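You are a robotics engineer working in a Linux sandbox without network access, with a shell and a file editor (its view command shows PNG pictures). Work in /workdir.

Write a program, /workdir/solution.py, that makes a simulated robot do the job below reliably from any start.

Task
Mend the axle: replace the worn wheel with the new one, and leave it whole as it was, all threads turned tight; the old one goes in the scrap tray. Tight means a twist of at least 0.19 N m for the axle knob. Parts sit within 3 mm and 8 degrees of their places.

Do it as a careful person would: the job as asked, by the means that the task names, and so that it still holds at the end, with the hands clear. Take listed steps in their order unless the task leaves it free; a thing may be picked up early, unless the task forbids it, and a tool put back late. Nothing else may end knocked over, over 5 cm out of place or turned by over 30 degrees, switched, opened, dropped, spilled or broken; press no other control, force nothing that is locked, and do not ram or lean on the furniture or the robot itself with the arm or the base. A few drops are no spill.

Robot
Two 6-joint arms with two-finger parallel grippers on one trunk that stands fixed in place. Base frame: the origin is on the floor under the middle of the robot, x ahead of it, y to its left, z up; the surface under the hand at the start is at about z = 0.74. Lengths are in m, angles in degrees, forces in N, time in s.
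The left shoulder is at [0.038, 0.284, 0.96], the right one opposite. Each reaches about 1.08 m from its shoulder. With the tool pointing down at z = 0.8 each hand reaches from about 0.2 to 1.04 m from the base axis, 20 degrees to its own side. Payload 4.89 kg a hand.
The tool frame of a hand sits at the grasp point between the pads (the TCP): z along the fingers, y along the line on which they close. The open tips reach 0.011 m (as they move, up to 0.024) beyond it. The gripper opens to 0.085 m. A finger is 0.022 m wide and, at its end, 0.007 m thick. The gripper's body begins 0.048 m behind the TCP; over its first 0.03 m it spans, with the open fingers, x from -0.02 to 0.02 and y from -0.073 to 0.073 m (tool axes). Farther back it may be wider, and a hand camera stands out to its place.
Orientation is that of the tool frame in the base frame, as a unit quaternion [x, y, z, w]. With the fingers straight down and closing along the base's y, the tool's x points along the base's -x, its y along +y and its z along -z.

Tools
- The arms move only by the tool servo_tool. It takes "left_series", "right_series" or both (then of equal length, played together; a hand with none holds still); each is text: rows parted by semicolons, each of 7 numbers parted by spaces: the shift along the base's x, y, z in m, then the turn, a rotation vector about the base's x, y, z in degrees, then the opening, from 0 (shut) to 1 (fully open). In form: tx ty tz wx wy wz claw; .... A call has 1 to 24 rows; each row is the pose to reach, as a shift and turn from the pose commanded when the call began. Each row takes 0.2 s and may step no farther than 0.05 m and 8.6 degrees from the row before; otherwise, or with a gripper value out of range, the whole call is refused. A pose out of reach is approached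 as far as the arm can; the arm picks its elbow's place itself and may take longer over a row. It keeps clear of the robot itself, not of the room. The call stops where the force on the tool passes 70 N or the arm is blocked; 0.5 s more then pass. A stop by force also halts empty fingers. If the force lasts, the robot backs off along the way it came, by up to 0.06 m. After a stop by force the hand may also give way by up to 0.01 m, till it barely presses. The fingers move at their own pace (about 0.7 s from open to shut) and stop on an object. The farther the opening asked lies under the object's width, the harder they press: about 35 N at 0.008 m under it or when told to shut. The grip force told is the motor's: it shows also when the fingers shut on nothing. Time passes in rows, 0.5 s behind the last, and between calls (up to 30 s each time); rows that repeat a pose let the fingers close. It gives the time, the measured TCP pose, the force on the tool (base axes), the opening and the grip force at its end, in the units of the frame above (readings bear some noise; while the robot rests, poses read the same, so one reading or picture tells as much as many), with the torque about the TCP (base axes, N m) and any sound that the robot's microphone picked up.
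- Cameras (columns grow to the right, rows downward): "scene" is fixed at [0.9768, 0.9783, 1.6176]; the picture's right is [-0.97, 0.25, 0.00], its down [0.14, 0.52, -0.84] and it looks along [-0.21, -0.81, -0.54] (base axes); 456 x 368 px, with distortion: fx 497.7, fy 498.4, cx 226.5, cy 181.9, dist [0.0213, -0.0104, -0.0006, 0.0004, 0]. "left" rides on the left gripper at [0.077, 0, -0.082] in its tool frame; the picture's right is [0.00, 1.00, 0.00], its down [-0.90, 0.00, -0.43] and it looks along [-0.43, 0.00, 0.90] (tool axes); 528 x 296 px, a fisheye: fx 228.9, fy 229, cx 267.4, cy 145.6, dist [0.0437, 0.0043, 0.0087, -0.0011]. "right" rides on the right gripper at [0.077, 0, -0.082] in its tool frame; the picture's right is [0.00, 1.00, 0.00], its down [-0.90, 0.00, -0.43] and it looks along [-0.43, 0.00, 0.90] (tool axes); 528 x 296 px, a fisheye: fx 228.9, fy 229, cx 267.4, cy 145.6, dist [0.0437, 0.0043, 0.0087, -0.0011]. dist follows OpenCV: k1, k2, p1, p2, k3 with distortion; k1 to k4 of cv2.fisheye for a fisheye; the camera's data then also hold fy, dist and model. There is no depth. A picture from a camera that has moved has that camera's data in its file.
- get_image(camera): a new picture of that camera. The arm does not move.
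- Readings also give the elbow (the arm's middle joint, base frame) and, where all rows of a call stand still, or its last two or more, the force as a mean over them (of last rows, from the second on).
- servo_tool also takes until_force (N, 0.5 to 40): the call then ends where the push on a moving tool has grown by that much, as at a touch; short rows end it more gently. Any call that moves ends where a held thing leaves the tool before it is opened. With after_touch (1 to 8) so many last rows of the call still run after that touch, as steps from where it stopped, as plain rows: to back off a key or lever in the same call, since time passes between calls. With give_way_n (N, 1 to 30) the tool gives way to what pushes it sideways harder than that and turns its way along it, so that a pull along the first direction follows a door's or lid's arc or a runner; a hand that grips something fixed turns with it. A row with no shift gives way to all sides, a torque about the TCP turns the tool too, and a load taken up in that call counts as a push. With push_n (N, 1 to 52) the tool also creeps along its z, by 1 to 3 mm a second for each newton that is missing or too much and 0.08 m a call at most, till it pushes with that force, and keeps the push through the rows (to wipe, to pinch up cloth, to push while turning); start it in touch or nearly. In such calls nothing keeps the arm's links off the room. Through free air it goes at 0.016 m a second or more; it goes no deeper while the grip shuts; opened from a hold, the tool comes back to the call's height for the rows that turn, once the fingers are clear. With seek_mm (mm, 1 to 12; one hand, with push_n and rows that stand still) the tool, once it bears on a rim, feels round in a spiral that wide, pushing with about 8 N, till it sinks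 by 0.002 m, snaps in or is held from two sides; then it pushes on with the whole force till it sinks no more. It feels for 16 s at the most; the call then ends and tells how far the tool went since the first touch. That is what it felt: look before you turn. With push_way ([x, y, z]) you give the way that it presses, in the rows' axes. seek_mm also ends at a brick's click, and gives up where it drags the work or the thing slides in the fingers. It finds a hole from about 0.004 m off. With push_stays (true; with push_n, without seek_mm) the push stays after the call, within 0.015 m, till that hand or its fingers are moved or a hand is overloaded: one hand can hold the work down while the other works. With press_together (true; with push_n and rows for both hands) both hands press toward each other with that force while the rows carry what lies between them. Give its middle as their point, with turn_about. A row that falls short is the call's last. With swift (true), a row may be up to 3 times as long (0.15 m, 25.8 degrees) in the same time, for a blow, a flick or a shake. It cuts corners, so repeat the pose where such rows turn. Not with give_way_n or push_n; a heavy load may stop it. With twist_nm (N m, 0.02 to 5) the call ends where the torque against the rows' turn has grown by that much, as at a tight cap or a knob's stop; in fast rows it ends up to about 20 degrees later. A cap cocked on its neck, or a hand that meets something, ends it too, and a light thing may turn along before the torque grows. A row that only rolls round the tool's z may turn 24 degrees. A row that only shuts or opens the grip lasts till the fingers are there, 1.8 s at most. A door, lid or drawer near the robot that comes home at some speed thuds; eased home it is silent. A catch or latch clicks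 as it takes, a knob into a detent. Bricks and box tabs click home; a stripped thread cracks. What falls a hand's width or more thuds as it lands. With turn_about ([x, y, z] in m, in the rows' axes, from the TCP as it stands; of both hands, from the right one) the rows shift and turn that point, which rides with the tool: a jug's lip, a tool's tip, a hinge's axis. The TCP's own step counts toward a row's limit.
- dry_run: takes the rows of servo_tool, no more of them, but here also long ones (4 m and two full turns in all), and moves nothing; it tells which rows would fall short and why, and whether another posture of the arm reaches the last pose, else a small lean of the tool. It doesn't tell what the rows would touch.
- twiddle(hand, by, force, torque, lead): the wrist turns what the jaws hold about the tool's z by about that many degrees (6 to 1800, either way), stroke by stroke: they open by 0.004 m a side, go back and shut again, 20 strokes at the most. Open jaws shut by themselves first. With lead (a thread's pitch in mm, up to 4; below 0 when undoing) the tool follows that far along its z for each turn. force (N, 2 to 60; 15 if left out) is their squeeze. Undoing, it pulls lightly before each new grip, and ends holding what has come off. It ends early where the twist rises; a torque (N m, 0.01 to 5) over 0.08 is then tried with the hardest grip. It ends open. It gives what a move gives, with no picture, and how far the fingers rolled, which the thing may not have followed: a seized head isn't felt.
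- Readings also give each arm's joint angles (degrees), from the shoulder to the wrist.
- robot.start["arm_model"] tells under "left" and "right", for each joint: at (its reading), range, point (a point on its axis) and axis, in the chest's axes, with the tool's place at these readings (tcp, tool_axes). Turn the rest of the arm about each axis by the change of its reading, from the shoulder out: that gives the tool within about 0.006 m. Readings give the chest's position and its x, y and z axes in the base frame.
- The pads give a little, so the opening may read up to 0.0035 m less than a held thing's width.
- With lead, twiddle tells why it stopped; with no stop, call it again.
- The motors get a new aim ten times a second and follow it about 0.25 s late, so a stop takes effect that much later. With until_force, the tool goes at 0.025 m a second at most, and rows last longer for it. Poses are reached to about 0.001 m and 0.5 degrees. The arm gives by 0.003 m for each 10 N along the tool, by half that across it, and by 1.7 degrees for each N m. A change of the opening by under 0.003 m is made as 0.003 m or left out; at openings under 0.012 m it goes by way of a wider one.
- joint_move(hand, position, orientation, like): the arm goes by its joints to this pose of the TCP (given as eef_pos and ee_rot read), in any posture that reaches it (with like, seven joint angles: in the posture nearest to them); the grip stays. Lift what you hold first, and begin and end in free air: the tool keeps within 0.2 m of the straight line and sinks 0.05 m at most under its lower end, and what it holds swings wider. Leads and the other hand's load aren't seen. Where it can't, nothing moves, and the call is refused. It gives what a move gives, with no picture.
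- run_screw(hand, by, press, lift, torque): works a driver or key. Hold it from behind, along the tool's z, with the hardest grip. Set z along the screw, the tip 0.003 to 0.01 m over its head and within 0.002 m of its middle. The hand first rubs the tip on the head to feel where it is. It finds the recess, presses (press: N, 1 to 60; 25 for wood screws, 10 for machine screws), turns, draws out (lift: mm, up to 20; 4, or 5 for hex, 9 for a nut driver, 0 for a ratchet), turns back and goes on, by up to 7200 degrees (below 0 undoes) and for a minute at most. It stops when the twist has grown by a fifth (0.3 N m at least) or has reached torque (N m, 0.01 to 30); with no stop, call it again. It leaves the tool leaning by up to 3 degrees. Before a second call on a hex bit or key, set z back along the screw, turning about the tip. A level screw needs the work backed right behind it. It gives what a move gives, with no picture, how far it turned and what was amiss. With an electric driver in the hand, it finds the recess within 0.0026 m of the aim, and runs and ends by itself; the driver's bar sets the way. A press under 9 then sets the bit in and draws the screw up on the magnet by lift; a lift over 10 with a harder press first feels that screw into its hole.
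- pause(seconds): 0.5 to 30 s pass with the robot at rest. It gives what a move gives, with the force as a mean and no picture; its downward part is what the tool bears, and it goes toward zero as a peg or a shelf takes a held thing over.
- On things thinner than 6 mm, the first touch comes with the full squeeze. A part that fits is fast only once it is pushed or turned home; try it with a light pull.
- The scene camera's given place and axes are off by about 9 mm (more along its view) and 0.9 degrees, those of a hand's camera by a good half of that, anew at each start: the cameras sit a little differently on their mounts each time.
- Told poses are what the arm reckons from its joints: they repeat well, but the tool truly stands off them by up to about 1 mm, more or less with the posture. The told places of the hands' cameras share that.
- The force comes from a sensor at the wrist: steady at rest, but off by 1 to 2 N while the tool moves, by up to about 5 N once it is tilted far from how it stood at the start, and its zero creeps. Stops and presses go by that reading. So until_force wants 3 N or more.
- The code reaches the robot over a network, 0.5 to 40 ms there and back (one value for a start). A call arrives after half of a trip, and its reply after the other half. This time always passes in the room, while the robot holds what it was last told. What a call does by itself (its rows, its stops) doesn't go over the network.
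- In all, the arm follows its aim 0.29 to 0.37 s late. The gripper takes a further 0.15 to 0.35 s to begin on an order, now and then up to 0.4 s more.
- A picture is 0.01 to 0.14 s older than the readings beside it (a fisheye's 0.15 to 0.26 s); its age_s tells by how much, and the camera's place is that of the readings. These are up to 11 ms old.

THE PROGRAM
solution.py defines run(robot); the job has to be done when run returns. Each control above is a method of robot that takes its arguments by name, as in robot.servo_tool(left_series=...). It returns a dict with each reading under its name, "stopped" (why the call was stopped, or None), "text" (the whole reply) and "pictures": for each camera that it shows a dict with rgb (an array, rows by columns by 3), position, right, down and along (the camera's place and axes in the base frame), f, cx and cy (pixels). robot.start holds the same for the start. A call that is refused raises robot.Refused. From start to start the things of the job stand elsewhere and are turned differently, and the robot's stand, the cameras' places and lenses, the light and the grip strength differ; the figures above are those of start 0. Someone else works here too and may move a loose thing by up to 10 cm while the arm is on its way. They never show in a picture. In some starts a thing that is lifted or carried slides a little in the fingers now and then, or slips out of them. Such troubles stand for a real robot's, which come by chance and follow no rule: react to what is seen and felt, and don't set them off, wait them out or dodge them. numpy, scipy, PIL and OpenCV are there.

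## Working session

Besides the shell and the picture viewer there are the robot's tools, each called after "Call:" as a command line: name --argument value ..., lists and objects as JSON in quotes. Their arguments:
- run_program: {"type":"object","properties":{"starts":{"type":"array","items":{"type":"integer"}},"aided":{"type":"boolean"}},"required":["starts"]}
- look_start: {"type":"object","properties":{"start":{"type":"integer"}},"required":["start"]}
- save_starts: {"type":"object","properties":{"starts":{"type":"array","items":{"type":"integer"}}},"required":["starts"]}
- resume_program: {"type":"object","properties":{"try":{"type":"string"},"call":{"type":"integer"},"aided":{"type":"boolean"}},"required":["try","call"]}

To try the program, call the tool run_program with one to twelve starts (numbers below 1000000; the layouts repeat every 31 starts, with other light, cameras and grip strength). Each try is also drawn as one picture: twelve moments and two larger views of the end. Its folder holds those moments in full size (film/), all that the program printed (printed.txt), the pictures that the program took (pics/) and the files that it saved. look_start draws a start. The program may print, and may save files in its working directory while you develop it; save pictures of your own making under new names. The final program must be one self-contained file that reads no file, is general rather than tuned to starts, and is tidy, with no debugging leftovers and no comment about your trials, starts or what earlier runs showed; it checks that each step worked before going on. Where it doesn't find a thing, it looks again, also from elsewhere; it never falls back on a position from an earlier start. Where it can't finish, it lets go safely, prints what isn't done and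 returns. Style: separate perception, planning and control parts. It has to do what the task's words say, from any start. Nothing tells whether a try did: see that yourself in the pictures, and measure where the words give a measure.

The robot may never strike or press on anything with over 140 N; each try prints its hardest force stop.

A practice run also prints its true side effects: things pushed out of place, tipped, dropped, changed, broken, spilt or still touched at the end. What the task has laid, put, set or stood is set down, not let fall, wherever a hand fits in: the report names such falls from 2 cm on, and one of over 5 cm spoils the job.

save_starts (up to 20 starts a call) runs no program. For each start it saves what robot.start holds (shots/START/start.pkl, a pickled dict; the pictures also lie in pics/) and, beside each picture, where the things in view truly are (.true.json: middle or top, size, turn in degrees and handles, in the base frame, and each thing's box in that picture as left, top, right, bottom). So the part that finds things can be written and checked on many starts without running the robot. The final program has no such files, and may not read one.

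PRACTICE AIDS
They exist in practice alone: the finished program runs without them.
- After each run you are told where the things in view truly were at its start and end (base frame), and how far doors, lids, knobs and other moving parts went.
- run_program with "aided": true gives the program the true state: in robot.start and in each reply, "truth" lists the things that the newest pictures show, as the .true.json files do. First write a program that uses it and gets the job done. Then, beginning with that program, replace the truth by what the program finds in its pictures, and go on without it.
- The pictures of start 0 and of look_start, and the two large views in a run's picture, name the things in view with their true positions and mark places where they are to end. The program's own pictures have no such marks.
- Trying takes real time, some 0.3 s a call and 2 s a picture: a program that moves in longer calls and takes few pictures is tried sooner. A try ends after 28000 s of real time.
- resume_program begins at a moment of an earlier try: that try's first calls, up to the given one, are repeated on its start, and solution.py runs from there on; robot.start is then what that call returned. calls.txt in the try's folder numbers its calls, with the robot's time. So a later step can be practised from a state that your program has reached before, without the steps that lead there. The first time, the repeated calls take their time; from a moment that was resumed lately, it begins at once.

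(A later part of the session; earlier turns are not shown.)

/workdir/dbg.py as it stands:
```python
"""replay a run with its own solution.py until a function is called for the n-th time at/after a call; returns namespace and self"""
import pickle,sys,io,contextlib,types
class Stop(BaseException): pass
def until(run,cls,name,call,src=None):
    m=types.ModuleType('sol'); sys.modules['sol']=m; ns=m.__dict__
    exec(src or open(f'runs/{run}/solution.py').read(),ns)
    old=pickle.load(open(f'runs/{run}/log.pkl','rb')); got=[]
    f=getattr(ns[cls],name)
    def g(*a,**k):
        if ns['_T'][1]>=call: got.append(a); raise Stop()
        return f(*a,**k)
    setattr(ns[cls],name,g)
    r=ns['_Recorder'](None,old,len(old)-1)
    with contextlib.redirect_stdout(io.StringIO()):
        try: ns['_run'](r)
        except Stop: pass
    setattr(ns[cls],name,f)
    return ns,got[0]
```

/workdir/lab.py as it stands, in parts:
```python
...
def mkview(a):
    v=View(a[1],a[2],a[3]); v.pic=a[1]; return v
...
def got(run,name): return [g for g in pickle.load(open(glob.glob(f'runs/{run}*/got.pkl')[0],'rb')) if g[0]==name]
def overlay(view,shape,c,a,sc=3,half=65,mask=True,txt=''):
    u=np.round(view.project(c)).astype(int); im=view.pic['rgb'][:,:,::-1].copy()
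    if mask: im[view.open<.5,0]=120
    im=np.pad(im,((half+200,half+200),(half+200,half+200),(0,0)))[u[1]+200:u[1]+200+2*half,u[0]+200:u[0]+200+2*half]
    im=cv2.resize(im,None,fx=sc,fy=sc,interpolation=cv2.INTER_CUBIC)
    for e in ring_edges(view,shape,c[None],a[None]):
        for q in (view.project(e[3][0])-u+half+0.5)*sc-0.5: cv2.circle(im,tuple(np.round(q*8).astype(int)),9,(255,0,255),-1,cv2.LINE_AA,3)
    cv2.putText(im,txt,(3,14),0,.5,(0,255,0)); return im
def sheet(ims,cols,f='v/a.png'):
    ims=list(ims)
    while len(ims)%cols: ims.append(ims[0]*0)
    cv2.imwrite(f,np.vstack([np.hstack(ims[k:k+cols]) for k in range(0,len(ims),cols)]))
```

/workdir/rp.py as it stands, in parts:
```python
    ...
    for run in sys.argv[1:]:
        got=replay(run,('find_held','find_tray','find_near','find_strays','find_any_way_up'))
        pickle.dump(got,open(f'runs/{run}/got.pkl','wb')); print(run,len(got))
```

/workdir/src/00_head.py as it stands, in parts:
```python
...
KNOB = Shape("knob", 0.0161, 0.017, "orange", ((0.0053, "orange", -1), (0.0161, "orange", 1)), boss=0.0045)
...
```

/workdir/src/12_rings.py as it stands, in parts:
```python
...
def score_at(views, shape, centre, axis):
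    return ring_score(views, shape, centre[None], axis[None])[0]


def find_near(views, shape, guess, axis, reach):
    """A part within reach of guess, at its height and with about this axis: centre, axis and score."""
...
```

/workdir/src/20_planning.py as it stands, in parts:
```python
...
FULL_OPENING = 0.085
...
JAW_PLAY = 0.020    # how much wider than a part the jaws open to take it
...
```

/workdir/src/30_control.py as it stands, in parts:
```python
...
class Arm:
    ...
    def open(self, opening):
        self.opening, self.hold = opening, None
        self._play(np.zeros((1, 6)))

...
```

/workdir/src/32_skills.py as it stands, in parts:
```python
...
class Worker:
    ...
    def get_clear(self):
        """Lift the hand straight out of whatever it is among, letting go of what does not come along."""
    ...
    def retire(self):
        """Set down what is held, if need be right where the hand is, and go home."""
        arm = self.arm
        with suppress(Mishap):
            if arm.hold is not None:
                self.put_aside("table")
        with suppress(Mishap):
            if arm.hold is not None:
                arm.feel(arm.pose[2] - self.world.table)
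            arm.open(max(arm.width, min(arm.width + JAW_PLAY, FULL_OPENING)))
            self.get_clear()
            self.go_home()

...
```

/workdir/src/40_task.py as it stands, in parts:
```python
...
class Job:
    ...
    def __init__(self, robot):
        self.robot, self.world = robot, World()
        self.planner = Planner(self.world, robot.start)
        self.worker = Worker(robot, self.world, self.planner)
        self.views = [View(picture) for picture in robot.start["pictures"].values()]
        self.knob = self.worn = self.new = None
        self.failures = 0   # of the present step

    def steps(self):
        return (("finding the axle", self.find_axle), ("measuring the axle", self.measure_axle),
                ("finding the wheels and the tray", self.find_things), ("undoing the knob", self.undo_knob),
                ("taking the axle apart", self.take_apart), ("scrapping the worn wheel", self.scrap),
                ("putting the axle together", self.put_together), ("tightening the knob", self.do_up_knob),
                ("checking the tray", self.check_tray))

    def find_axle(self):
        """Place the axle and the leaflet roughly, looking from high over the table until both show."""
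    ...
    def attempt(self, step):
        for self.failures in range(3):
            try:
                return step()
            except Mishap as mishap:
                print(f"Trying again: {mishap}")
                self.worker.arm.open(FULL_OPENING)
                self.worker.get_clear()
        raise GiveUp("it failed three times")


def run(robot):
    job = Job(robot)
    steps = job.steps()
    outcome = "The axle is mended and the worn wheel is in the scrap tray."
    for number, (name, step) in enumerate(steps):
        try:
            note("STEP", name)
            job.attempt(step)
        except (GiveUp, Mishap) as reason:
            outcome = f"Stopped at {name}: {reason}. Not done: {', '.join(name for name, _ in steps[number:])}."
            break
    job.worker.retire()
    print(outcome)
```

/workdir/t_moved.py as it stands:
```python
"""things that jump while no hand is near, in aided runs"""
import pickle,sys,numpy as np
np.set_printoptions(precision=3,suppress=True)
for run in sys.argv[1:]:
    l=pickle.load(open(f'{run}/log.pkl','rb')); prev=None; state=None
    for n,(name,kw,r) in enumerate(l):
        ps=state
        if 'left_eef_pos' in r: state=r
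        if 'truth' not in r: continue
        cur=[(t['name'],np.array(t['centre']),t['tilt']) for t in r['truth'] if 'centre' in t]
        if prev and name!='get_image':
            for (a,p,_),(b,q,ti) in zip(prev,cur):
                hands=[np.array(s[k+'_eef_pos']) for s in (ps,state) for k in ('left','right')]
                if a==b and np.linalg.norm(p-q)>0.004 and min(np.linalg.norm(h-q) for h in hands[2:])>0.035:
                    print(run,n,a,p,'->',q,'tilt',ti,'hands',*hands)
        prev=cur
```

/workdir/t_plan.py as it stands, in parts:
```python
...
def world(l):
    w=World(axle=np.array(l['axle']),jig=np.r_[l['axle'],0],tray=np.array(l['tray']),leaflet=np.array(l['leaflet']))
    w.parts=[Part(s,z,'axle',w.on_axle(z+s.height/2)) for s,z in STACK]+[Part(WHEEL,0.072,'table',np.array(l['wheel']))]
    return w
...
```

```bash
cd /workdir && python3 rp.py 015_start52 2>&1 | tail -3; sed -i "s/('find_held','find_tray'/('find_slide','find_tray'/" rp.py; python3 rp.py 015_start52; python3 - <<'E'
from lab import *
ims=[]
for h,n,args,res in got('015','find_any_way_up'):
    if n<100: continue
    vs=[mkview(v) for v in args[0]]
    for sg in (1,-1):
        c,a,s=find_near(vs,KNOB,res[0],sg*res[1],0.006); print(n,sg,c,a,s,[round(score_at([v],KNOB,c,a),2) for v in vs])
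        for v in vs: ims.append(overlay(v,KNOB,c,a,sc=3,half=45,txt='%d %d %.2f'%(n,sg,s)))
sheet(ims,4)
E
```

```text
    ns[h]=wrap(ns[h])
               ~~^^^
KeyError: 'find_held'
015_start52 26
102 1 [0.7252 0.2753 0.7561] [-0.9997  0.0263  0.    ] 0.7753796970480507 [np.float64(0.79), np.float64(0.76)]
102 -1 [0.7209 0.2755 0.7561] [ 0.9981 -0.0612  0.    ] 0.6777115227631656 [np.float64(0.61), np.float64(0.74)]
123 1 [0.7249 0.1761 0.7485] [ 0.  0. -1.] 0.9515485067974402 [np.float64(0.95), np.float64(0.95)]
123 -1 [0.7244 0.1758 0.7485] [0. 0. 1.] 0.6433740547860959 [np.float64(0.65), np.float64(0.64)]
144 1 [0.7253 0.2707 0.7561] [ 0.9998 -0.0193  0.    ] 0.7022760642822724 [np.float64(0.54), np.float64(0.86)]
144 -1 [0.7307 0.2709 0.7561] [-0.9982  0.0599  0.    ] 0.7018883256565649 [np.float64(0.71), np.float64(0.69)]
165 1 [0.7239 0.1762 0.7485] [0. 0. 1.] 0.9817815346791152 [np.float64(0.97), np.float64(0.99)]
165 -1 [0.7242 0.1758 0.7485] [ 0.  0. -1.] 0.8118847187719037 [np.float64(0.71), np.float64(0.91)]
```

View /workdir/v/a.png

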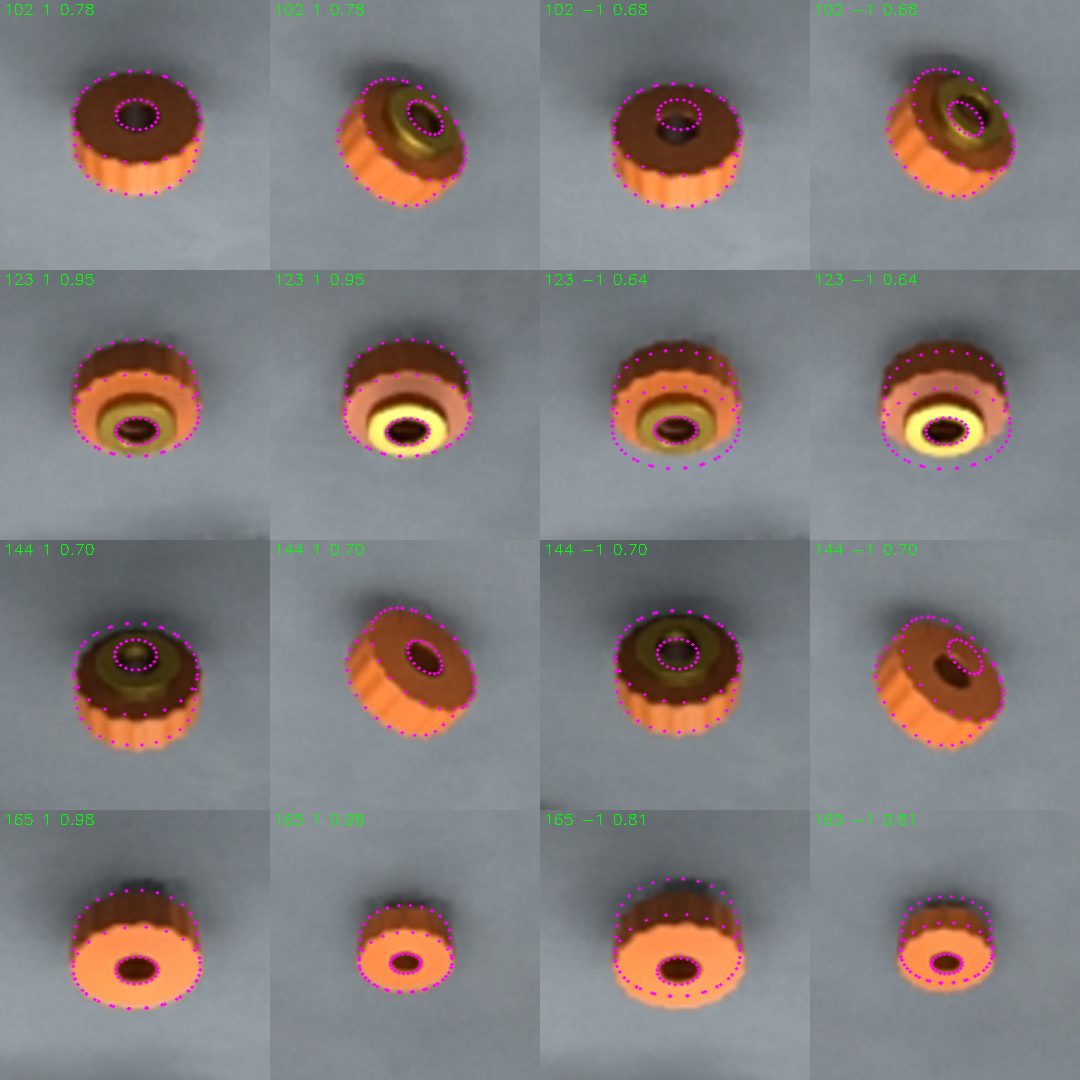

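```bash
cd /workdir && python3 - <<'E'
def sub(f,a,b,n=1):
    s=open(f).read(); assert s.count(a)>=1,(f,a); assert n!=1 or s.count(a)==1,(f,a,s.count(a)); open(f,'w').write(s.replace(a,b))
f='src/40_task.py'
sub(f,'''        for self.failures in range(3):
            try:
                return step()
            except Mishap as mishap:
                print(f"Trying again: {mishap}")
                self.worker.arm.open(FULL_OPENING)
                self.worker.get_clear()
''','''        self.failures = 0
        while self.failures < 3:
            try:
                return step()
            except Mishap as mishap:
                print(f"Trying again: {mishap}")
                self.failures += 1
                self.worker.arm.open(FULL_OPENING)
                self.worker.get_clear()
''')
sub(f,'''    job.worker.retire()
''','''    if job.world.parts:
        job.worker.retire()
''')
sub('src/32_skills.py','arm.open(max(arm.width, min(arm.width + JAW_PLAY, FULL_OPENING)))','arm.open(min(arm.width + JAW_PLAY, FULL_OPENING))')
E
./build.sh; cat t_plan.py | head -50
```

```text
import pickle,glob,time,sys
exec(''.join(open(f).read() for f in sorted(glob.glob('src/[012]*.py'))))
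Ls=pickle.load(open('layouts.pkl','rb'))
def world(l):
    w=World(axle=np.array(l['axle']),jig=np.r_[l['axle'],0],tray=np.array(l['tray']),leaflet=np.array(l['leaflet']))
    w.parts=[Part(s,z,'axle',w.on_axle(z+s.height/2)) for s,z in STACK]+[Part(WHEEL,0.072,'table',np.array(l['wheel']))]
    return w
for i in (map(int,sys.argv[1:]) if sys.argv[1:] else Ls):
    s=pickle.load(open(f'shots/{i}/start.pkl','rb')); w=world(Ls[i]); P=Planner(w,s); t0=time.time()
    P.choose_main_arm(); P.spots=bare_table([View(p) for p in s['pictures'].values()],w)
    pose={sd:P.linkages[sd].home for sd in P.sides}; out=[P.sides[0][0],len(P.spots),'%d'%np.diff(P.stroke(P.sides[0],np.r_[w.on_axle(.195),0,0]))[0]]
    def go(sd,goal,**kw):
        r=P.room(sd,**kw).route(pose[sd],goal); pose[sd]=goal
        return 'X' if r is None else str(len(r))
    out.append(''.join(go(P.sides[0],p,opening=.085) for p in P.calibration_poses(P.sides[0],w.on_axle(KNOB_TOP),6)))
    ps=w.parts; log=[]; last=P.sides[0]
    for part,goal in [(p,'table') for p in ps[7:2:-1]]+[(ps[2],'tray'),(ps[8],'axle')]+[(p,'axle') for p in ps[3:8]]:
        while part.place!=goal:
            try: m=P.next_move(part,goal)
            except Mishap as e: out.append('FAIL '+str(e)); part.place=goal; break
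            sh=part.shape; a=''
            if m.side!=last: a=go(last,P.linkages[last].home,opening=.085); last=m.side
            a+=go(m.side,shifted(m.pose,P.rise(part.place,part.centre,sh)*UP),opening=sh.width+.02)
            part.place='hand'; r=P.release(m.side,m.hold,m.place,m.spot); c=m.hold.centre(r)
            a+=go(m.side,shifted(r,P.rise(m.place,c,sh)*UP),opening=sh.width,hold=m.hold)
            part.place=m.place; part.centre=c; log.append((m.side,m.pose,r,c))
            out.append('%s%d%s:%d/%s'%(m.side[0],m.hold.pitch,m.place[:2],0,a))
    print(i,*out,'%.0fs'%(time.time()-t0),flush=True)
    if sys.argv[1:]:
        im=np.full((700,600,3),255,np.uint8); px=lambda p:(int((p[0]-.1)*500),int((.7-p[1])*500))
        for q in P.spots: cv2.circle(im,px(q),1,(200,200,200),-1)
        for pose,h in ((w.tray,TRAY_HALF),(w.jig,JIG_HALF),(w.leaflet,(.21,.0965))):
            cv2.polylines(im,[np.array([px(q) for q in placed(np.array([[1,1,0],[1,-1,0],[-1,-1,0],[-1,1,0]])*[*h,0],pose,0)])],True,(0,0,0))
        cv2.line(im,*[px(q) for q in placed(np.array([[-.21,.0565,0],[.21,.0565,0]]),w.leaflet,0)],(0,0,0))
        for k,(sd,a,b,c) in enumerate(log):
            col=(255,0,0) if sd=='left' else (0,0,255)
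            for p in (a,b): cv2.circle(im,px(p),5,col); cv2.line(im,px(p),px(p[:3]-heading(p[3])*.06),col)
            cv2.putText(im,str(k),px(b),0,.5,(0,120,0))
        cv2.imwrite(f'v/plan{i}.png',im)
```

Call:
run_program --starts '[62,63,64,65,66,67,68,69,70,71,72,73]' --aided true

```text
start 62: the program ran to its end; ended at 720 s after 337 calls; force stops 0; side effects: none; picture: runs/016_start62/film.png
truly, at the start (base frame, m): wheel middle [0.75, -0.15, 0.789], turned 90.0 degrees; wheel middle [0.705, -0.028, 0.749], turned -11.0 degrees; long spacer middle [0.75, -0.15, 0.844], turned 90.0 degrees; wheel middle [0.75, -0.15, 0.867], turned 90.0 degrees; wheel middle [0.75, -0.15, 0.899], turned 90.0 degrees; axle knob middle [0.75, -0.15, 0.918], turned 90.0 degrees; worn wheel middle [0.75, -0.15, 0.821], turned 90.0 degrees; scrap tray top [0.786, 0.145, 0.744], turned 28.0 degrees; axle leaflet middle [0.5, -0.033, 0.873], turned 106.0 degrees
truly, at the end (base frame, m): wheel middle [0.75, -0.15, 0.789], turned 90.0 degrees; wheel middle [0.75, -0.15, 0.821], turned 146.0 degrees; long spacer middle [0.75, -0.15, 0.844], turned 95.0 degrees; wheel middle [0.75, -0.15, 0.867], turned 90.0 degrees; wheel middle [0.75, -0.15, 0.899], turned 89.0 degrees; axle knob middle [0.75, -0.15, 0.918], turned 179.0 degrees; worn wheel middle [0.786, 0.146, 0.753], turned 173.0 degrees; scrap tray top [0.786, 0.145, 0.744], turned 28.0 degrees
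[0.6754 -0.2739 0.7492] [0.4401 0.0621 0] 0.8177
 216   460 slide wheel -0.5
 220   466 thread [0.7851 -0.1961 48.69] False
 221   488 seek [-0.8149 -0.0961 -0.3109] None
 222   489 thread [-0.6149 -0.1961 -0.3109] False
 222   489 put wheel axle [-0.6149 -0.1961 -0.3109]
 224   496 move short spacer right [0.8499 -0.2739 0.7664 0 0] 0 axle None
 228   500 confirm short spacer [0.849 -0.2735 0.7472] [-0.9249 0.4811 0] 0.7892
 236   512 slide short spacer 1
 240   519 thread [0.1273 -0.2461 31.6] False
 241   527 seek [-1.073 -1.346 -0.4003] stopped in row 3 (right hand): it sank and bears again, or is held from two sides; the commanded pose is now the measured one
 242   528 thread [-0.9727 -1.346 -0.4003] False
 242   528 put short spacer axle [-0.9727 -1.346 -0.4003]
 244   534 move wheel right [0.6499 -0.3489 0.763 -7.5 0] 0 axle None
 248   538 confirm wheel [0.6504 -0.3485 0.7492] [0.4785 0.4095 0] 0.9615
 256   550 slide wheel -1.5
 260   557 thread [0.21 -0.3142 17.5] False
 261   562 seek [-0.99 -1.114 -0.3002] stopped in row 3 (right hand): it sank and bears again, or is held from two sides; the commanded pose is now the measured one
 262   564 thread [-0.89 -1.114 -0.3002] False
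 262   564 put wheel axle [-0.89 -1.114 -0.3002]
 264   568 move knob right [0.7499 -0.2989 0.7657 0 0] 0 axle None
 268   572 confirm knob [0.7489 -0.298 0.7487] [-1.053 0.9159 0] 0.9812
 276   584 slide knob 0
 279   590 thread [-0.1534 -0.5436 0.2] True
 279   590 put knob axle [-0.1534 -0.5436 0.2]
 281   594 STEP tightening the knob
 285   607 screw 319.6 [0.7497 -0.1495 0.9432 -148.7 -0.331] 0.05 None
 290   619 screw 639.2 [0.7492 -0.15 0.9412 -148.4 -0.283] 0.04 None
 295   631 screw 958.9 [0.7495 -0.1497 0.9396 -148.9 0.0307] 0.04 None
 300   643 screw 1279 [0.7496 -0.1495 0.9384 -149.1 0] 0.05 None
 305   655 screw 1599 [0.7495 -0.1497 0.9379 -148.7 -0.1103] 0.05 None
 310   668 screw 1919 [0.7505 -0.1491 0.936 -148.6 -0.1895] 0.06 None
 316   684 screw 2146 [0.7501 -0.15 0.9348 -56.87 0.2562] -0.21 stopped in row 7 (right hand): the torque grew by the amount asked; the commanded pose is now the measured one
 323   695 tighten 167.5 0.28 0.01
 324   696 tighten 165.5 0.3 0.01
 325   697 tighten 163.6 0.32 0.01
 326   698 tighten 161.8 0.35 0.01
 331   708 knob top 0.9265
 332   710 STEP checking the tray
 335   714 in tray? [0.785 0.146 28] [0.7857 0.1445 0.7532] 0.8389
The axle is mended and the worn wheel is in the scrap tray.
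real 964 s, sim 720 s, calls 337

start 63: the program ran to its end; ended at 793 s after 398 calls; force stops 0; side effects: none; picture: runs/016_start63/film.png
truly, at the start (base frame, m): wheel middle [0.85, -0.2, 0.789], turned 90.0 degrees; wheel middle [0.957, -0.005, 0.749], turned 70.0 degrees; long spacer middle [0.85, -0.2, 0.844], turned 90.0 degrees; wheel middle [0.85, -0.2, 0.867], turned 90.0 degrees; wheel middle [0.85, -0.2, 0.899], turned 90.0 degrees; axle knob middle [0.85, -0.2, 0.918], turned 90.0 degrees; worn wheel middle [0.85, -0.2, 0.821], turned 90.0 degrees; scrap tray top [0.842, 0.149, 0.744], turned 68.0 degrees; axle leaflet middle [0.553, -0.297, 0.873], turned 101.0 degrees
truly, at the end (base frame, m): wheel middle [0.85, -0.201, 0.789], turned 91.0 degrees; wheel middle [0.85, -0.2, 0.821], turned -129.0 degrees; wheel middle [0.851, -0.2, 0.867], turned 51.0 degrees; short spacer middle [0.85, -0.2, 0.883], turned 90.0 degrees; wheel middle [0.85, -0.2, 0.899], turned 88.0 degrees; axle knob middle [0.85, -0.2, 0.918], turned 174.0 degrees; worn wheel middle [0.84, 0.148, 0.753], turned -81.0 degrees; scrap tray top [0.842, 0.149, 0.744], turned 68.0 degrees; axle leaflet middle [0.553, -0.297, 0.873], turned 101.0 degrees
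8   540 confirm wheel [0.7243 -0.28 0.7494] [0.6318 -0.4139 0] 0.8175
 276   554 slide wheel -1.5
 280   561 thread [0.1603 0.3311 50.24] False
 281   567 seek [-0.9397 0.3311 -0.1606] stopped in row 3 (right hand): it sank and bears again, or is held from two sides; the commanded pose is now the measured one
 282   569 thread [-0.9397 0.4311 -0.1606] False
 282   569 put wheel axle [-0.9397 0.4311 -0.1606]
 284   575 move short spacer right [0.7002 -0.0757 0.7666 30 0] 0 axle None
 288   579 confirm short spacer [0.6999 -0.0762 0.7474] [-0.2698 -0.4663 0] 0.9425
 296   590 slide short spacer -1.5
 300   599 thread [-0.4297 0.3162 -0.0999] False
 300   599 put short spacer axle [-0.4297 0.3162 -0.0999]
 302   604 move wheel right [0.7752 -0.3507 0.7632 -7.5 0] 0 axle None
 306   609 confirm wheel [0.7746 -0.3513 0.7494] [-0.6086 -0.5417 0] 0.9658
 314   621 slide wheel -1.5
 318   629 thread [-0.4343 0.3024 -0.3004] False
 318   629 put wheel axle [-0.4343 0.3024 -0.3004]
 320   634 move knob right [0.7252 -0.1757 0.7659 7.5 0] 0 axle None
 324   637 confirm knob [0.7238 -0.1766 0.7489] [-1.374 -0.8787 0] 0.9852
 332   649 slide knob -0.5
 335   654 thread [-0.4093 0.6794 4.3] True
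 337   656 down? 4.3 -0.5
 338   660 seek [-1.009 0.3794 0] stopped in row 3 (right hand): it sank and bears again, or is held from two sides; the commanded pose is now the measured one
 339   662 thread [-1.009 0.3794 0] False
 339   662 put knob axle [-1.009 0.3794 0]
 341   665 STEP tightening the knob
 345   679 screw 320.2 [0.8506 -0.1998 0.9429 -153.6 -0.0783] 0.05 None
 350   690 screw 639.7 [0.85 -0.2001 0.9414 -153.8 -0.052] 0.06 None
 355   702 screw 959.5 [0.85 -0.2002 0.9395 -153.8 -0.052] 0.05 None
 360   715 screw 1279 [0.8508 -0.1996 0.9389 -153.9 -0.2233] 0.04 None
 365   726 screw 1599 [0.8508 -0.1996 0.9376 -153.9 -0.1634] 0.05 None
 370   739 screw 1919 [0.8504 -0.1999 0.9357 -154 -0.4984] 0.04 None
 376   756 screw 2145 [0.8497 -0.1997 0.9354 -59.75 -0.1988] -0.18 stopped in row 7 (right hand): the torque grew by the amount asked; the commanded pose is now the measured one
 383   767 tighten 163 0.25 0.02
 384   768 tighten 160.4 0.3 0.02
 385   769 tighten 158.7 0.31 0.02
 386   770 tighten 156.8 0.32 0.02
 387   771 tighten 154.7 0.36 0.02
 392   780 knob top 0.9262
 393   783 STEP checking the tray
 396   787 in tray? [0.842 0.148 68] [0.8405 0.1451 0.7534] 0.8492
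The axle is mended and the worn wheel is in the scrap tray.
real 969 s, sim 793 s, calls 398

start 64: the program ran to its end; ended at 793 s after 383 calls; force stops 0; side effects: none; picture: runs/016_start64/film.png
truly, at the start (base frame, m): wheel middle [0.85, -0.05, 0.789], turned 90.0 degrees; wheel middle [0.987, 0.01, 0.749], turned -98.0 degrees; long spacer middle [0.85, -0.05, 0.844], turned 90.0 degrees; wheel middle [0.85, -0.05, 0.867], turned 90.0 degrees; wheel middle [0.85, -0.05, 0.899], turned 90.0 degrees; axle knob middle [0.85, -0.05, 0.918], turned 90.0 degrees; worn wheel middle [0.85, -0.05, 0.821], turned 90.0 degrees; scrap tray top [0.833, 0.244, 0.744], turned 121.0 degrees; axle leaflet middle [0.621, -0.016, 0.873], turned 89.0 degrees
truly, at the end (base frame, m): wheel middle [0.85, -0.05, 0.789], turned 90.0 degrees; short spacer middle [0.85, -0.05, 0.805], turned 90.0 degrees; wheel middle [0.85, -0.05, 0.821], turned -83.0 degrees; long spacer middle [0.85, -0.05, 0.844], turned 90.0 degrees; wheel middle [0.85, -0.049, 0.867], turned 87.0 degrees; wheel middle [0.85, -0.05, 0.899], turned 94.0 degrees; axle knob middle [0.85, -0.05, 0.918], turned 168.0 degrees; worn wheel middle [0.833, 0.245, 0.753], turned 82.0 degrees; scrap tray top [0.833, 0.244, 0.744], turned 121.0 degrees
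253   548 move short spacer right [0.8994 -0.2009 0.7663 7.5 0] 0 axle None
 257   553 confirm short spacer [0.8994 -0.2011 0.7471] [0.0016 -0.2142 0] 0.85
 265   565 slide short spacer -0.5
 269   574 thread [-0.3881 0.4445 -0.299] False
 269   574 put short spacer axle [-0.3881 0.4445 -0.299]
 271   580 move wheel right [0.7744 -0.3009 0.7629 0 0] 0 axle None
 275   584 confirm wheel [0.756 -0.3107 0.7491] [-18.38 -9.846 0] 0.1206
Trying again: the wheel is not where it was
 280   590 stray [0.7289 -0.3293 0.7491] 0.8945
 283   593 inspect [0.7289 -0.3293 0.7491] [0.7299 -0.3295 0.7491] [0 0 1] 0.9414
 287   601 inspect [0.7303 -0.3292 0.7491] [0 0 1] 0.8952 ([0.73 -0.3294 0.7484], [0.0224 0.0163 0.9996]) 0.8854
 287   601 move wheel right [0.7303 -0.3292 0.7629 0 0] 0 axle None
 291   609 confirm wheel [0.7295 -0.3292 0.7491] [-0.7264 0.0409 0] 0.9267
 299   621 slide wheel -1.5
 303   628 thread [-0.0891 0.1711 17.7] False
 304   632 seek [-0.2891 0.3711 -0.1007] stopped in row 3 (right hand): it sank and bears again, or is held from two sides; the commanded pose is now the measured one
 305   633 thread [-0.2891 0.3711 -0.1007] False
 305   633 put wheel axle [-0.2891 0.3711 -0.1007]
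 307   638 move knob right [0.7994 -0.2009 0.7656 30 0] 0 axle None
 311   643 confirm knob [0.7993 -0.2019 0.7486] [-0.116 -1.005 0] 0.9629
 319   655 slide knob 0
 322   661 thread [-0.5307 0.392 0.1012] True
 322   661 put knob axle [-0.5307 0.392 0.1012]
 324   665 STEP tightening the knob
 328   678 screw 320.1 [0.8494 -0.0505 0.9417 -144.3 0.1442] 0.05 None
 333   690 screw 639.6 [0.8494 -0.0504 0.9413 -143.5 -0.4711] 0.05 None
 338   702 screw 959.4 [0.8498 -0.0502 0.9394 -143.3 -0.2536] 0.05 None
 343   713 screw 1279 [0.8498 -0.0506 0.9386 -143.3 -0.181] 0.04 None
 348   726 screw 1599 [0.8496 -0.0505 0.9368 -143.3 -0.2536] 0.04 None
 353   738 screw 1918 [0.8495 -0.0507 0.9352 -143.2 -0.0725] 0.04 None
 359   753 screw 2145 [0.8504 -0.0505 0.9349 -50.16 0.1523] -0.2 stopped in row 7 (right hand): the torque grew by the amount asked; the commanded pose is now the measured one
 366   764 tighten 172.4 0.25 0.01
 367   765 tighten 170.4 0.26 0.01
 368   766 tighten 168.6 0.29 0.01
 369   767 tighten 166.8 0.31 0.01
 370   768 tighten 164.6 0.35 0.01
 375   778 knob top 0.926
 376   781 STEP checking the tray
 380   786 in tray? [0.832 0.244 -59] [0.8321 0.2421 0.7531] 0.84
The axle is mended and the worn wheel is in the scrap tray.
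real 989 s, sim 793 s, calls 383

start 65: the program ran to its end; ended at 633 s after 316 calls; force stops 0; side effects: none; picture: runs/016_start65/film.png
truly, at the start (base frame, m): wheel middle [0.8, 0.1, 0.789], turned -90.0 degrees; wheel middle [0.682, 0.001, 0.749], turned -159.0 degrees; long spacer middle [0.8, 0.1, 0.844], turned -90.0 degrees; wheel middle [0.8, 0.1, 0.867], turned -90.0 degrees; wheel middle [0.8, 0.1, 0.899], turned -90.0 degrees; axle knob middle [0.8, 0.1, 0.918], turned -90.0 degrees; worn wheel middle [0.8, 0.1, 0.821], turned -90.0 degrees; scrap tray top [0.852, -0.074, 0.744], turned -114.0 degrees
truly, at the end (base frame, m): wheel middle [0.8, 0.1, 0.789], turned -90.0 degrees; wheel middle [0.801, 0.1, 0.821], turned -159.0 degrees; long spacer middle [0.8, 0.1, 0.844], turned -83.0 degrees; wheel middle [0.801, 0.1, 0.867], turned -92.0 degrees; short spacer middle [0.8, 0.1, 0.883], turned -84.0 degrees; wheel middle [0.801, 0.1, 0.899], turned -91.0 degrees; axle knob middle [0.8, 0.1, 0.918], turned -9.0 degrees; worn wheel middle [0.842, -0.071, 0.753], turned -98.0 degrees; scrap tray top [0.852, -0.074, 0.744], turned -114.0 degrees
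1 slide long spacer -1.5
 183   369 thread [1.232 -0.1215 62.27] False
 184   381 seek [1.732 -0.3215 8.969] None
 185   383 thread [1.631 -0.3215 -0.2314] False
 185   383 put long spacer axle [1.631 -0.3215 -0.2314]
 187   390 move wheel left [0.5692 0.1022 0.7658 -22.5 35] 35 axle None
 190   394 confirm wheel [0.5736 0.1001 0.7494] [-1.128 0.1421 0] 0.8093
 198   406 slide wheel -1.5
 202   415 thread [-0.4247 -0.0902 0.0166] False
 202   415 put wheel axle [-0.4247 -0.0902 0.0166]
 204   420 move short spacer left [0.7997 0.2749 0.7666 0 0] 0 axle None
 208   424 confirm short spacer [0.7991 0.2746 0.7474] [-0.633 -0.3404 0] 0.9034
 216   436 slide short spacer 1.5
 220   443 thread [0.1948 0.1587 32.7] False
 221   448 seek [-0.8052 -0.1413 -0.0022] stopped in row 3 (left hand): it sank and bears again, or is held from two sides; the commanded pose is now the measured one
 222   450 thread [-0.8052 -0.1413 -0.0022] False
 222   450 put short spacer axle [-0.8052 -0.1413 -0.0022]
 224   455 move wheel left [0.6997 0.2249 0.7632 -7.5 0] 0 axle None
 228   459 confirm wheel [0.6993 0.2253 0.7494] [-0.3947 0.3386 0] 0.9402
 236   471 slide wheel -1
 240   479 thread [-0.3507 0.0905 -0.3003] False
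 240   479 put wheel axle [-0.3507 0.0905 -0.3003]
 242   484 move knob left [0.6747 0.1249 0.7659 -30 0] 0 axle None
 246   487 confirm knob [0.6736 0.1249 0.7489] [-1.082 -0.0336 0] 0.9787
 254   499 slide knob -1.5
 257   504 thread [-0.6585 -0.0074 0.3] True
 257   504 put knob axle [-0.6585 -0.0074 0.3]
 259   508 STEP tightening the knob
 263   521 screw 320.1 [0.7999 0.0998 0.943 -173.9 0.2227] 0.04 None
 268   533 screw 640 [0.7999 0.0998 0.9416 -174 0] 0.02 None
 273   545 screw 959.7 [0.8 0.0999 0.9406 -173.7 0.0063] 0.02 None
 278   556 screw 1280 [0.8001 0.0998 0.9393 -173.8 -0.1267] 0 None
 283   568 screw 1600 [0.8 0.0998 0.9373 -173.8 -0.1206] 0.02 None
 288   581 screw 1920 [0.7996 0.0999 0.9361 -174 -0.3372] 0.02 None
 294   595 screw 2144 [0.8 0.1 0.9355 -77.66 -0.2504] -0.22 stopped in row 7 (left hand): the torque grew by the amount asked; the commanded pose is now the measured one
 301   605 tighten 142.8 0.23 -0.02
 302   606 tighten 140.6 0.27 -0.02
 303   607 tighten 138.6 0.28 -0.02
 304   608 tighten 136.7 0.31 -0.02
 309   618 knob top 0.9264
 310   621 STEP checking the tray
 314   628 in tray? [0.853 -0.076 66] [0.8397 -0.0704 0.7534] 0.8369
The axle is mended and the worn wheel is in the scrap tray.
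real 790 s, sim 633 s, calls 316

start 66: the program ran to its end; ended at 639 s after 312 calls; force stops 0; side effects: none; picture: runs/016_start66/film.png
truly, at the start (base frame, m): wheel middle [0.85, 0.15, 0.789], turned -90.0 degrees; wheel middle [0.701, 0.07, 0.749], turned -110.0 degrees; long spacer middle [0.85, 0.15, 0.844], turned -90.0 degrees; wheel middle [0.85, 0.15, 0.867], turned -90.0 degrees; wheel middle [0.85, 0.15, 0.899], turned -90.0 degrees; axle knob middle [0.85, 0.15, 0.918], turned -90.0 degrees; worn wheel middle [0.85, 0.15, 0.821], turned -90.0 degrees; scrap tray top [0.912, -0.144, 0.744], turned -62.0 degrees
truly, at the end (base frame, m): wheel middle [0.85, 0.15, 0.789], turned -90.0 degrees; wheel middle [0.85, 0.15, 0.821], turned -102.0 degrees; long spacer middle [0.85, 0.15, 0.844], turned -89.0 degrees; wheel middle [0.85, 0.15, 0.867], turned -89.0 degrees; short spacer middle [0.851, 0.15, 0.883], turned -57.0 degrees; wheel middle [0.85, 0.15, 0.899], turned -88.0 degrees; axle knob middle [0.85, 0.15, 0.918], turned -7.0 degrees; worn wheel middle [0.923, -0.138, 0.753], turned -89.0 degrees; scrap tray top [0.912, -0.144, 0.744], turned -62.0 degrees
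ed in row 3 (left hand): it sank and bears again, or is held from two sides; the commanded pose is now the measured one
 182   376 thread [0.0249 -0.4172 0.0038] False
 182   376 put long spacer axle [0.0249 -0.4172 0.0038]
 184   383 move wheel left [0.6437 0.275 0.7654 0 35] 35 axle None
 187   386 confirm wheel [0.6497 0.2758 0.749] [0.0915 0.8238 0] 0.8357
 195   398 slide wheel 0
 199   408 thread [-0.461 -0.1031 -0.3021] False
 199   408 put wheel axle [-0.461 -0.1031 -0.3021]
 201   414 move short spacer left [0.6247 0.175 0.7662 -7.5 0] 0 axle None
 204   417 confirm short spacer [0.6238 0.1755 0.747] [-0.8524 0.4883 0] 0.8757
 212   429 slide short spacer 0.5
 216   436 thread [0.1356 -0.0576 32.1] False
 217   450 seek [-0.0644 -0.0576 -0.2968] stopped in row 3 (left hand): it sank and bears again, or is held from two sides; the commanded pose is now the measured one
 218   452 thread [-0.0644 -0.0576 -0.2968] False
 218   452 put short spacer axle [-0.0644 -0.0576 -0.2968]
 220   457 move wheel left [0.7747 0.3 0.7628 0 0] 0 axle None
 224   462 confirm wheel [0.7738 0.3001 0.749] [-0.8121 0.0737 0] 0.9387
 232   474 slide wheel -10.5
 236   483 thread [-0.0993 -0.2608 0.5005] False
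 236   483 put wheel axle [-0.0993 -0.2608 0.5005]
 238   487 move knob left [0.7247 0.2 0.7655 -7.5 0] 0 axle None
 242   491 confirm knob [0.724 0.2 0.7485] [-0.6238 0.0115 0] 0.9825
 250   503 slide knob -0.5
 253   508 thread [-0.3923 -0.1749 0.3997] True
 253   508 put knob axle [-0.3923 -0.1749 0.3997]
 255   512 STEP tightening the knob
 259   526 screw 320 [0.8496 0.1498 0.9429 -169.4 -0.1035] 0.04 None
 264   538 screw 639.7 [0.8497 0.1496 0.9407 -169.4 -0.2387] 0.04 None
 269   550 screw 959.3 [0.8498 0.1494 0.9395 -169.4 -0.1352] 0.04 None
 274   562 screw 1279 [0.8488 0.1496 0.938 -169.6 -0.2178] 0.03 None
 279   574 screw 1599 [0.8501 0.1495 0.9368 -170 -0.1242] 0.04 None
 284   585 screw 1919 [0.85 0.1496 0.9354 -169.6 -0.1141] 0.04 None
 290   600 screw 2144 [0.8501 0.1494 0.9349 -75.21 0.0699] -0.19 stopped in row 7 (left hand): the torque grew by the amount asked; the commanded pose is now the measured one
 297   610 tighten 146.3 0.25 0
 298   611 tighten 144.6 0.28 0
 299   612 tighten 142.7 0.3 0
 300   613 tighten 140.7 0.32 0
 305   622 knob top 0.9261
 306   625 STEP checking the tray
 310   633 in tray? [0.912 -0.144 -61] [0.9222 -0.1368 0.753] 0.7089
The axle is mended and the worn wheel is in the scrap tray.
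real 818 s, sim 639 s, calls 312

start 67: the program ran to its end; ended at 625 s after 320 calls; force stops 0; side effects: none; picture: runs/016_start67/film.png
truly, at the start (base frame, m): wheel middle [0.6, 0.2, 0.789], turned -90.0 degrees; wheel middle [0.476, 0.061, 0.749], turned 3.0 degrees; long spacer middle [0.6, 0.2, 0.844], turned -90.0 degrees; wheel middle [0.6, 0.2, 0.867], turned -90.0 degrees; wheel middle [0.6, 0.2, 0.899], turned -90.0 degrees; axle knob middle [0.6, 0.2, 0.918], turned -90.0 degrees; worn wheel middle [0.6, 0.2, 0.821], turned -90.0 degrees; scrap tray top [0.623, -0.121, 0.744], turned -72.0 degrees; scrap tray middle [0.623, -0.121, 0.755], turned -72.0 degrees
truly, at the end (base frame, m): wheel middle [0.6, 0.2, 0.789], turned -90.0 degrees; short spacer middle [0.6, 0.2, 0.805], turned -90.0 degrees; wheel middle [0.6, 0.2, 0.821], turned 25.0 degrees; long spacer middle [0.6, 0.2, 0.844], turned -88.0 degrees; wheel middle [0.6, 0.2, 0.867], turned -75.0 degrees; short spacer middle [0.599, 0.2, 0.883], turned -89.0 degrees; wheel middle [0.6, 0.2, 0.899], turned -90.0 degrees; axle knob middle [0.6, 0.2, 0.918], turned -6.0 degrees; worn wheel middle [0.637, -0.115, 0.753], turned -105.0 degrees; scrap tray top [0.623, -0.121, 0.744], turned -72.0 degrees
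pped in row 3 (left hand): it sank and bears again, or is held from two sides; the commanded pose is now the measured one
 189   378 thread [-0.5418 0.3328 -0.0095] False
 189   378 put long spacer axle [-0.5418 0.3328 -0.0095]
 191   385 move wheel left [0.5941 0.0489 0.7653 7.5 35] 35 axle None
 195   389 confirm wheel [0.6003 0.0495 0.7489] [0.3063 -0.2009 0] 0.8307
 203   400 slide wheel -0.5
 207   409 thread [0.1665 -0.2181 -0.1628] False
 207   409 put wheel axle [0.1665 -0.2181 -0.1628]
 209   415 move short spacer left [0.6 0.3497 0.7661 7.5 0] 0 axle None
 213   419 confirm short spacer [0.5999 0.3496 0.7469] [-0.1431 -0.1086 0] 0.9457
 221   431 slide short spacer 0.5
 225   437 thread [0.1156 -0.3083 31.8] False
 226   445 seek [-1.284 0.1917 -0.0999] stopped in row 3 (left hand): it sank and bears again, or is held from two sides; the commanded pose is now the measured one
 227   447 thread [-1.284 0.1917 -0.0999] False
 227   447 put short spacer axle [-1.284 0.1917 -0.0999]
 229   452 move wheel left [0.475 0.2747 0.7627 0 0] 0 axle None
 232   455 confirm wheel [0.4756 0.2752 0.7489] [0.6299 0.5289 0] 0.9259
 240   466 slide wheel 0.5
 244   474 thread [-0.0221 -0.0507 -0.098] False
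 244   474 put wheel axle [-0.0221 -0.0507 -0.098]
 246   479 move knob left [0.475 0.1747 0.7654 -15 0] 0 axle None
 250   483 confirm knob [0.475 0.1749 0.7484] [0.0388 0.1806 0] 0.9818
 258   494 slide knob -0.5
 261   499 thread [-0.2546 0.5009 0.2] True
 261   499 put knob axle [-0.2546 0.5009 0.2]
 263   503 STEP tightening the knob
 267   516 screw 319.7 [0.6003 0.2002 0.9423 -168.6 -0.2621] 0.04 None
 272   527 screw 639.2 [0.6003 0.2001 0.9409 -168.5 0.0911] 0.04 None
 277   538 screw 958.9 [0.6001 0.2003 0.9399 -168.9 -0.3534] 0.05 None
 282   550 screw 1279 [0.6001 0.2002 0.9375 -169.1 -0.1141] 0.03 None
 287   561 screw 1599 [0.5999 0.2003 0.9375 -168.9 0] 0.04 None
 292   572 screw 1919 [0.5999 0.2001 0.935 -169.1 -0.2065] 0.04 None
 298   587 screw 2145 [0.5996 0.2001 0.9345 -74.89 -0.0697] -0.19 stopped in row 7 (left hand): the torque grew by the amount asked; the commanded pose is now the measured one
 305   597 tighten 147.4 0.23 0
 306   598 tighten 145 0.28 0
 307   599 tighten 142.9 0.31 0
 308   600 tighten 141.1 0.34 0
 313   609 knob top 0.9257
 314   611 STEP checking the tray
 318   620 in tray? [0.624 -0.121 -72] [0.6368 -0.1137 0.7529] 0.7448
The axle is mended and the worn wheel is in the scrap tray.
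real 774 s, sim 625 s, calls 320

start 68: the program ran to its end; ended at 689 s after 335 calls; force stops 0; side effects: none; picture: runs/016_start68/film.png
truly, at the start (base frame, m): wheel middle [0.8, 0.1, 0.789], turned -90.0 degrees; wheel middle [0.895, 0.046, 0.749], turned -59.0 degrees; long spacer middle [0.8, 0.1, 0.844], turned -90.0 degrees; wheel middle [0.8, 0.1, 0.867], turned -90.0 degrees; wheel middle [0.8, 0.1, 0.899], turned -90.0 degrees; axle knob middle [0.8, 0.1, 0.918], turned -90.0 degrees; worn wheel middle [0.8, 0.1, 0.821], turned -90.0 degrees; scrap tray top [0.726, -0.111, 0.744], turned -91.0 degrees; scrap tray middle [0.726, -0.111, 0.755], turned -91.0 degrees
truly, at the end (base frame, m): wheel middle [0.8, 0.1, 0.789], turned -90.0 degrees; wheel middle [0.8, 0.1, 0.821], turned 31.0 degrees; long spacer middle [0.8, 0.1, 0.844], turned -91.0 degrees; wheel middle [0.8, 0.1, 0.867], turned -92.0 degrees; short spacer middle [0.8, 0.1, 0.883], turned -82.0 degrees; wheel middle [0.8, 0.099, 0.899], turned -90.0 degrees; axle knob middle [0.8, 0.1, 0.918], turned -21.0 degrees; worn wheel middle [0.74, -0.112, 0.753], turned -76.0 degrees; scrap tray top [0.726, -0.111, 0.744], turned -91.0 degrees
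it sank and bears again, or is held from two sides; the commanded pose is now the measured one
 217   454 thread [-0.5585 1.38 -0.0997] False
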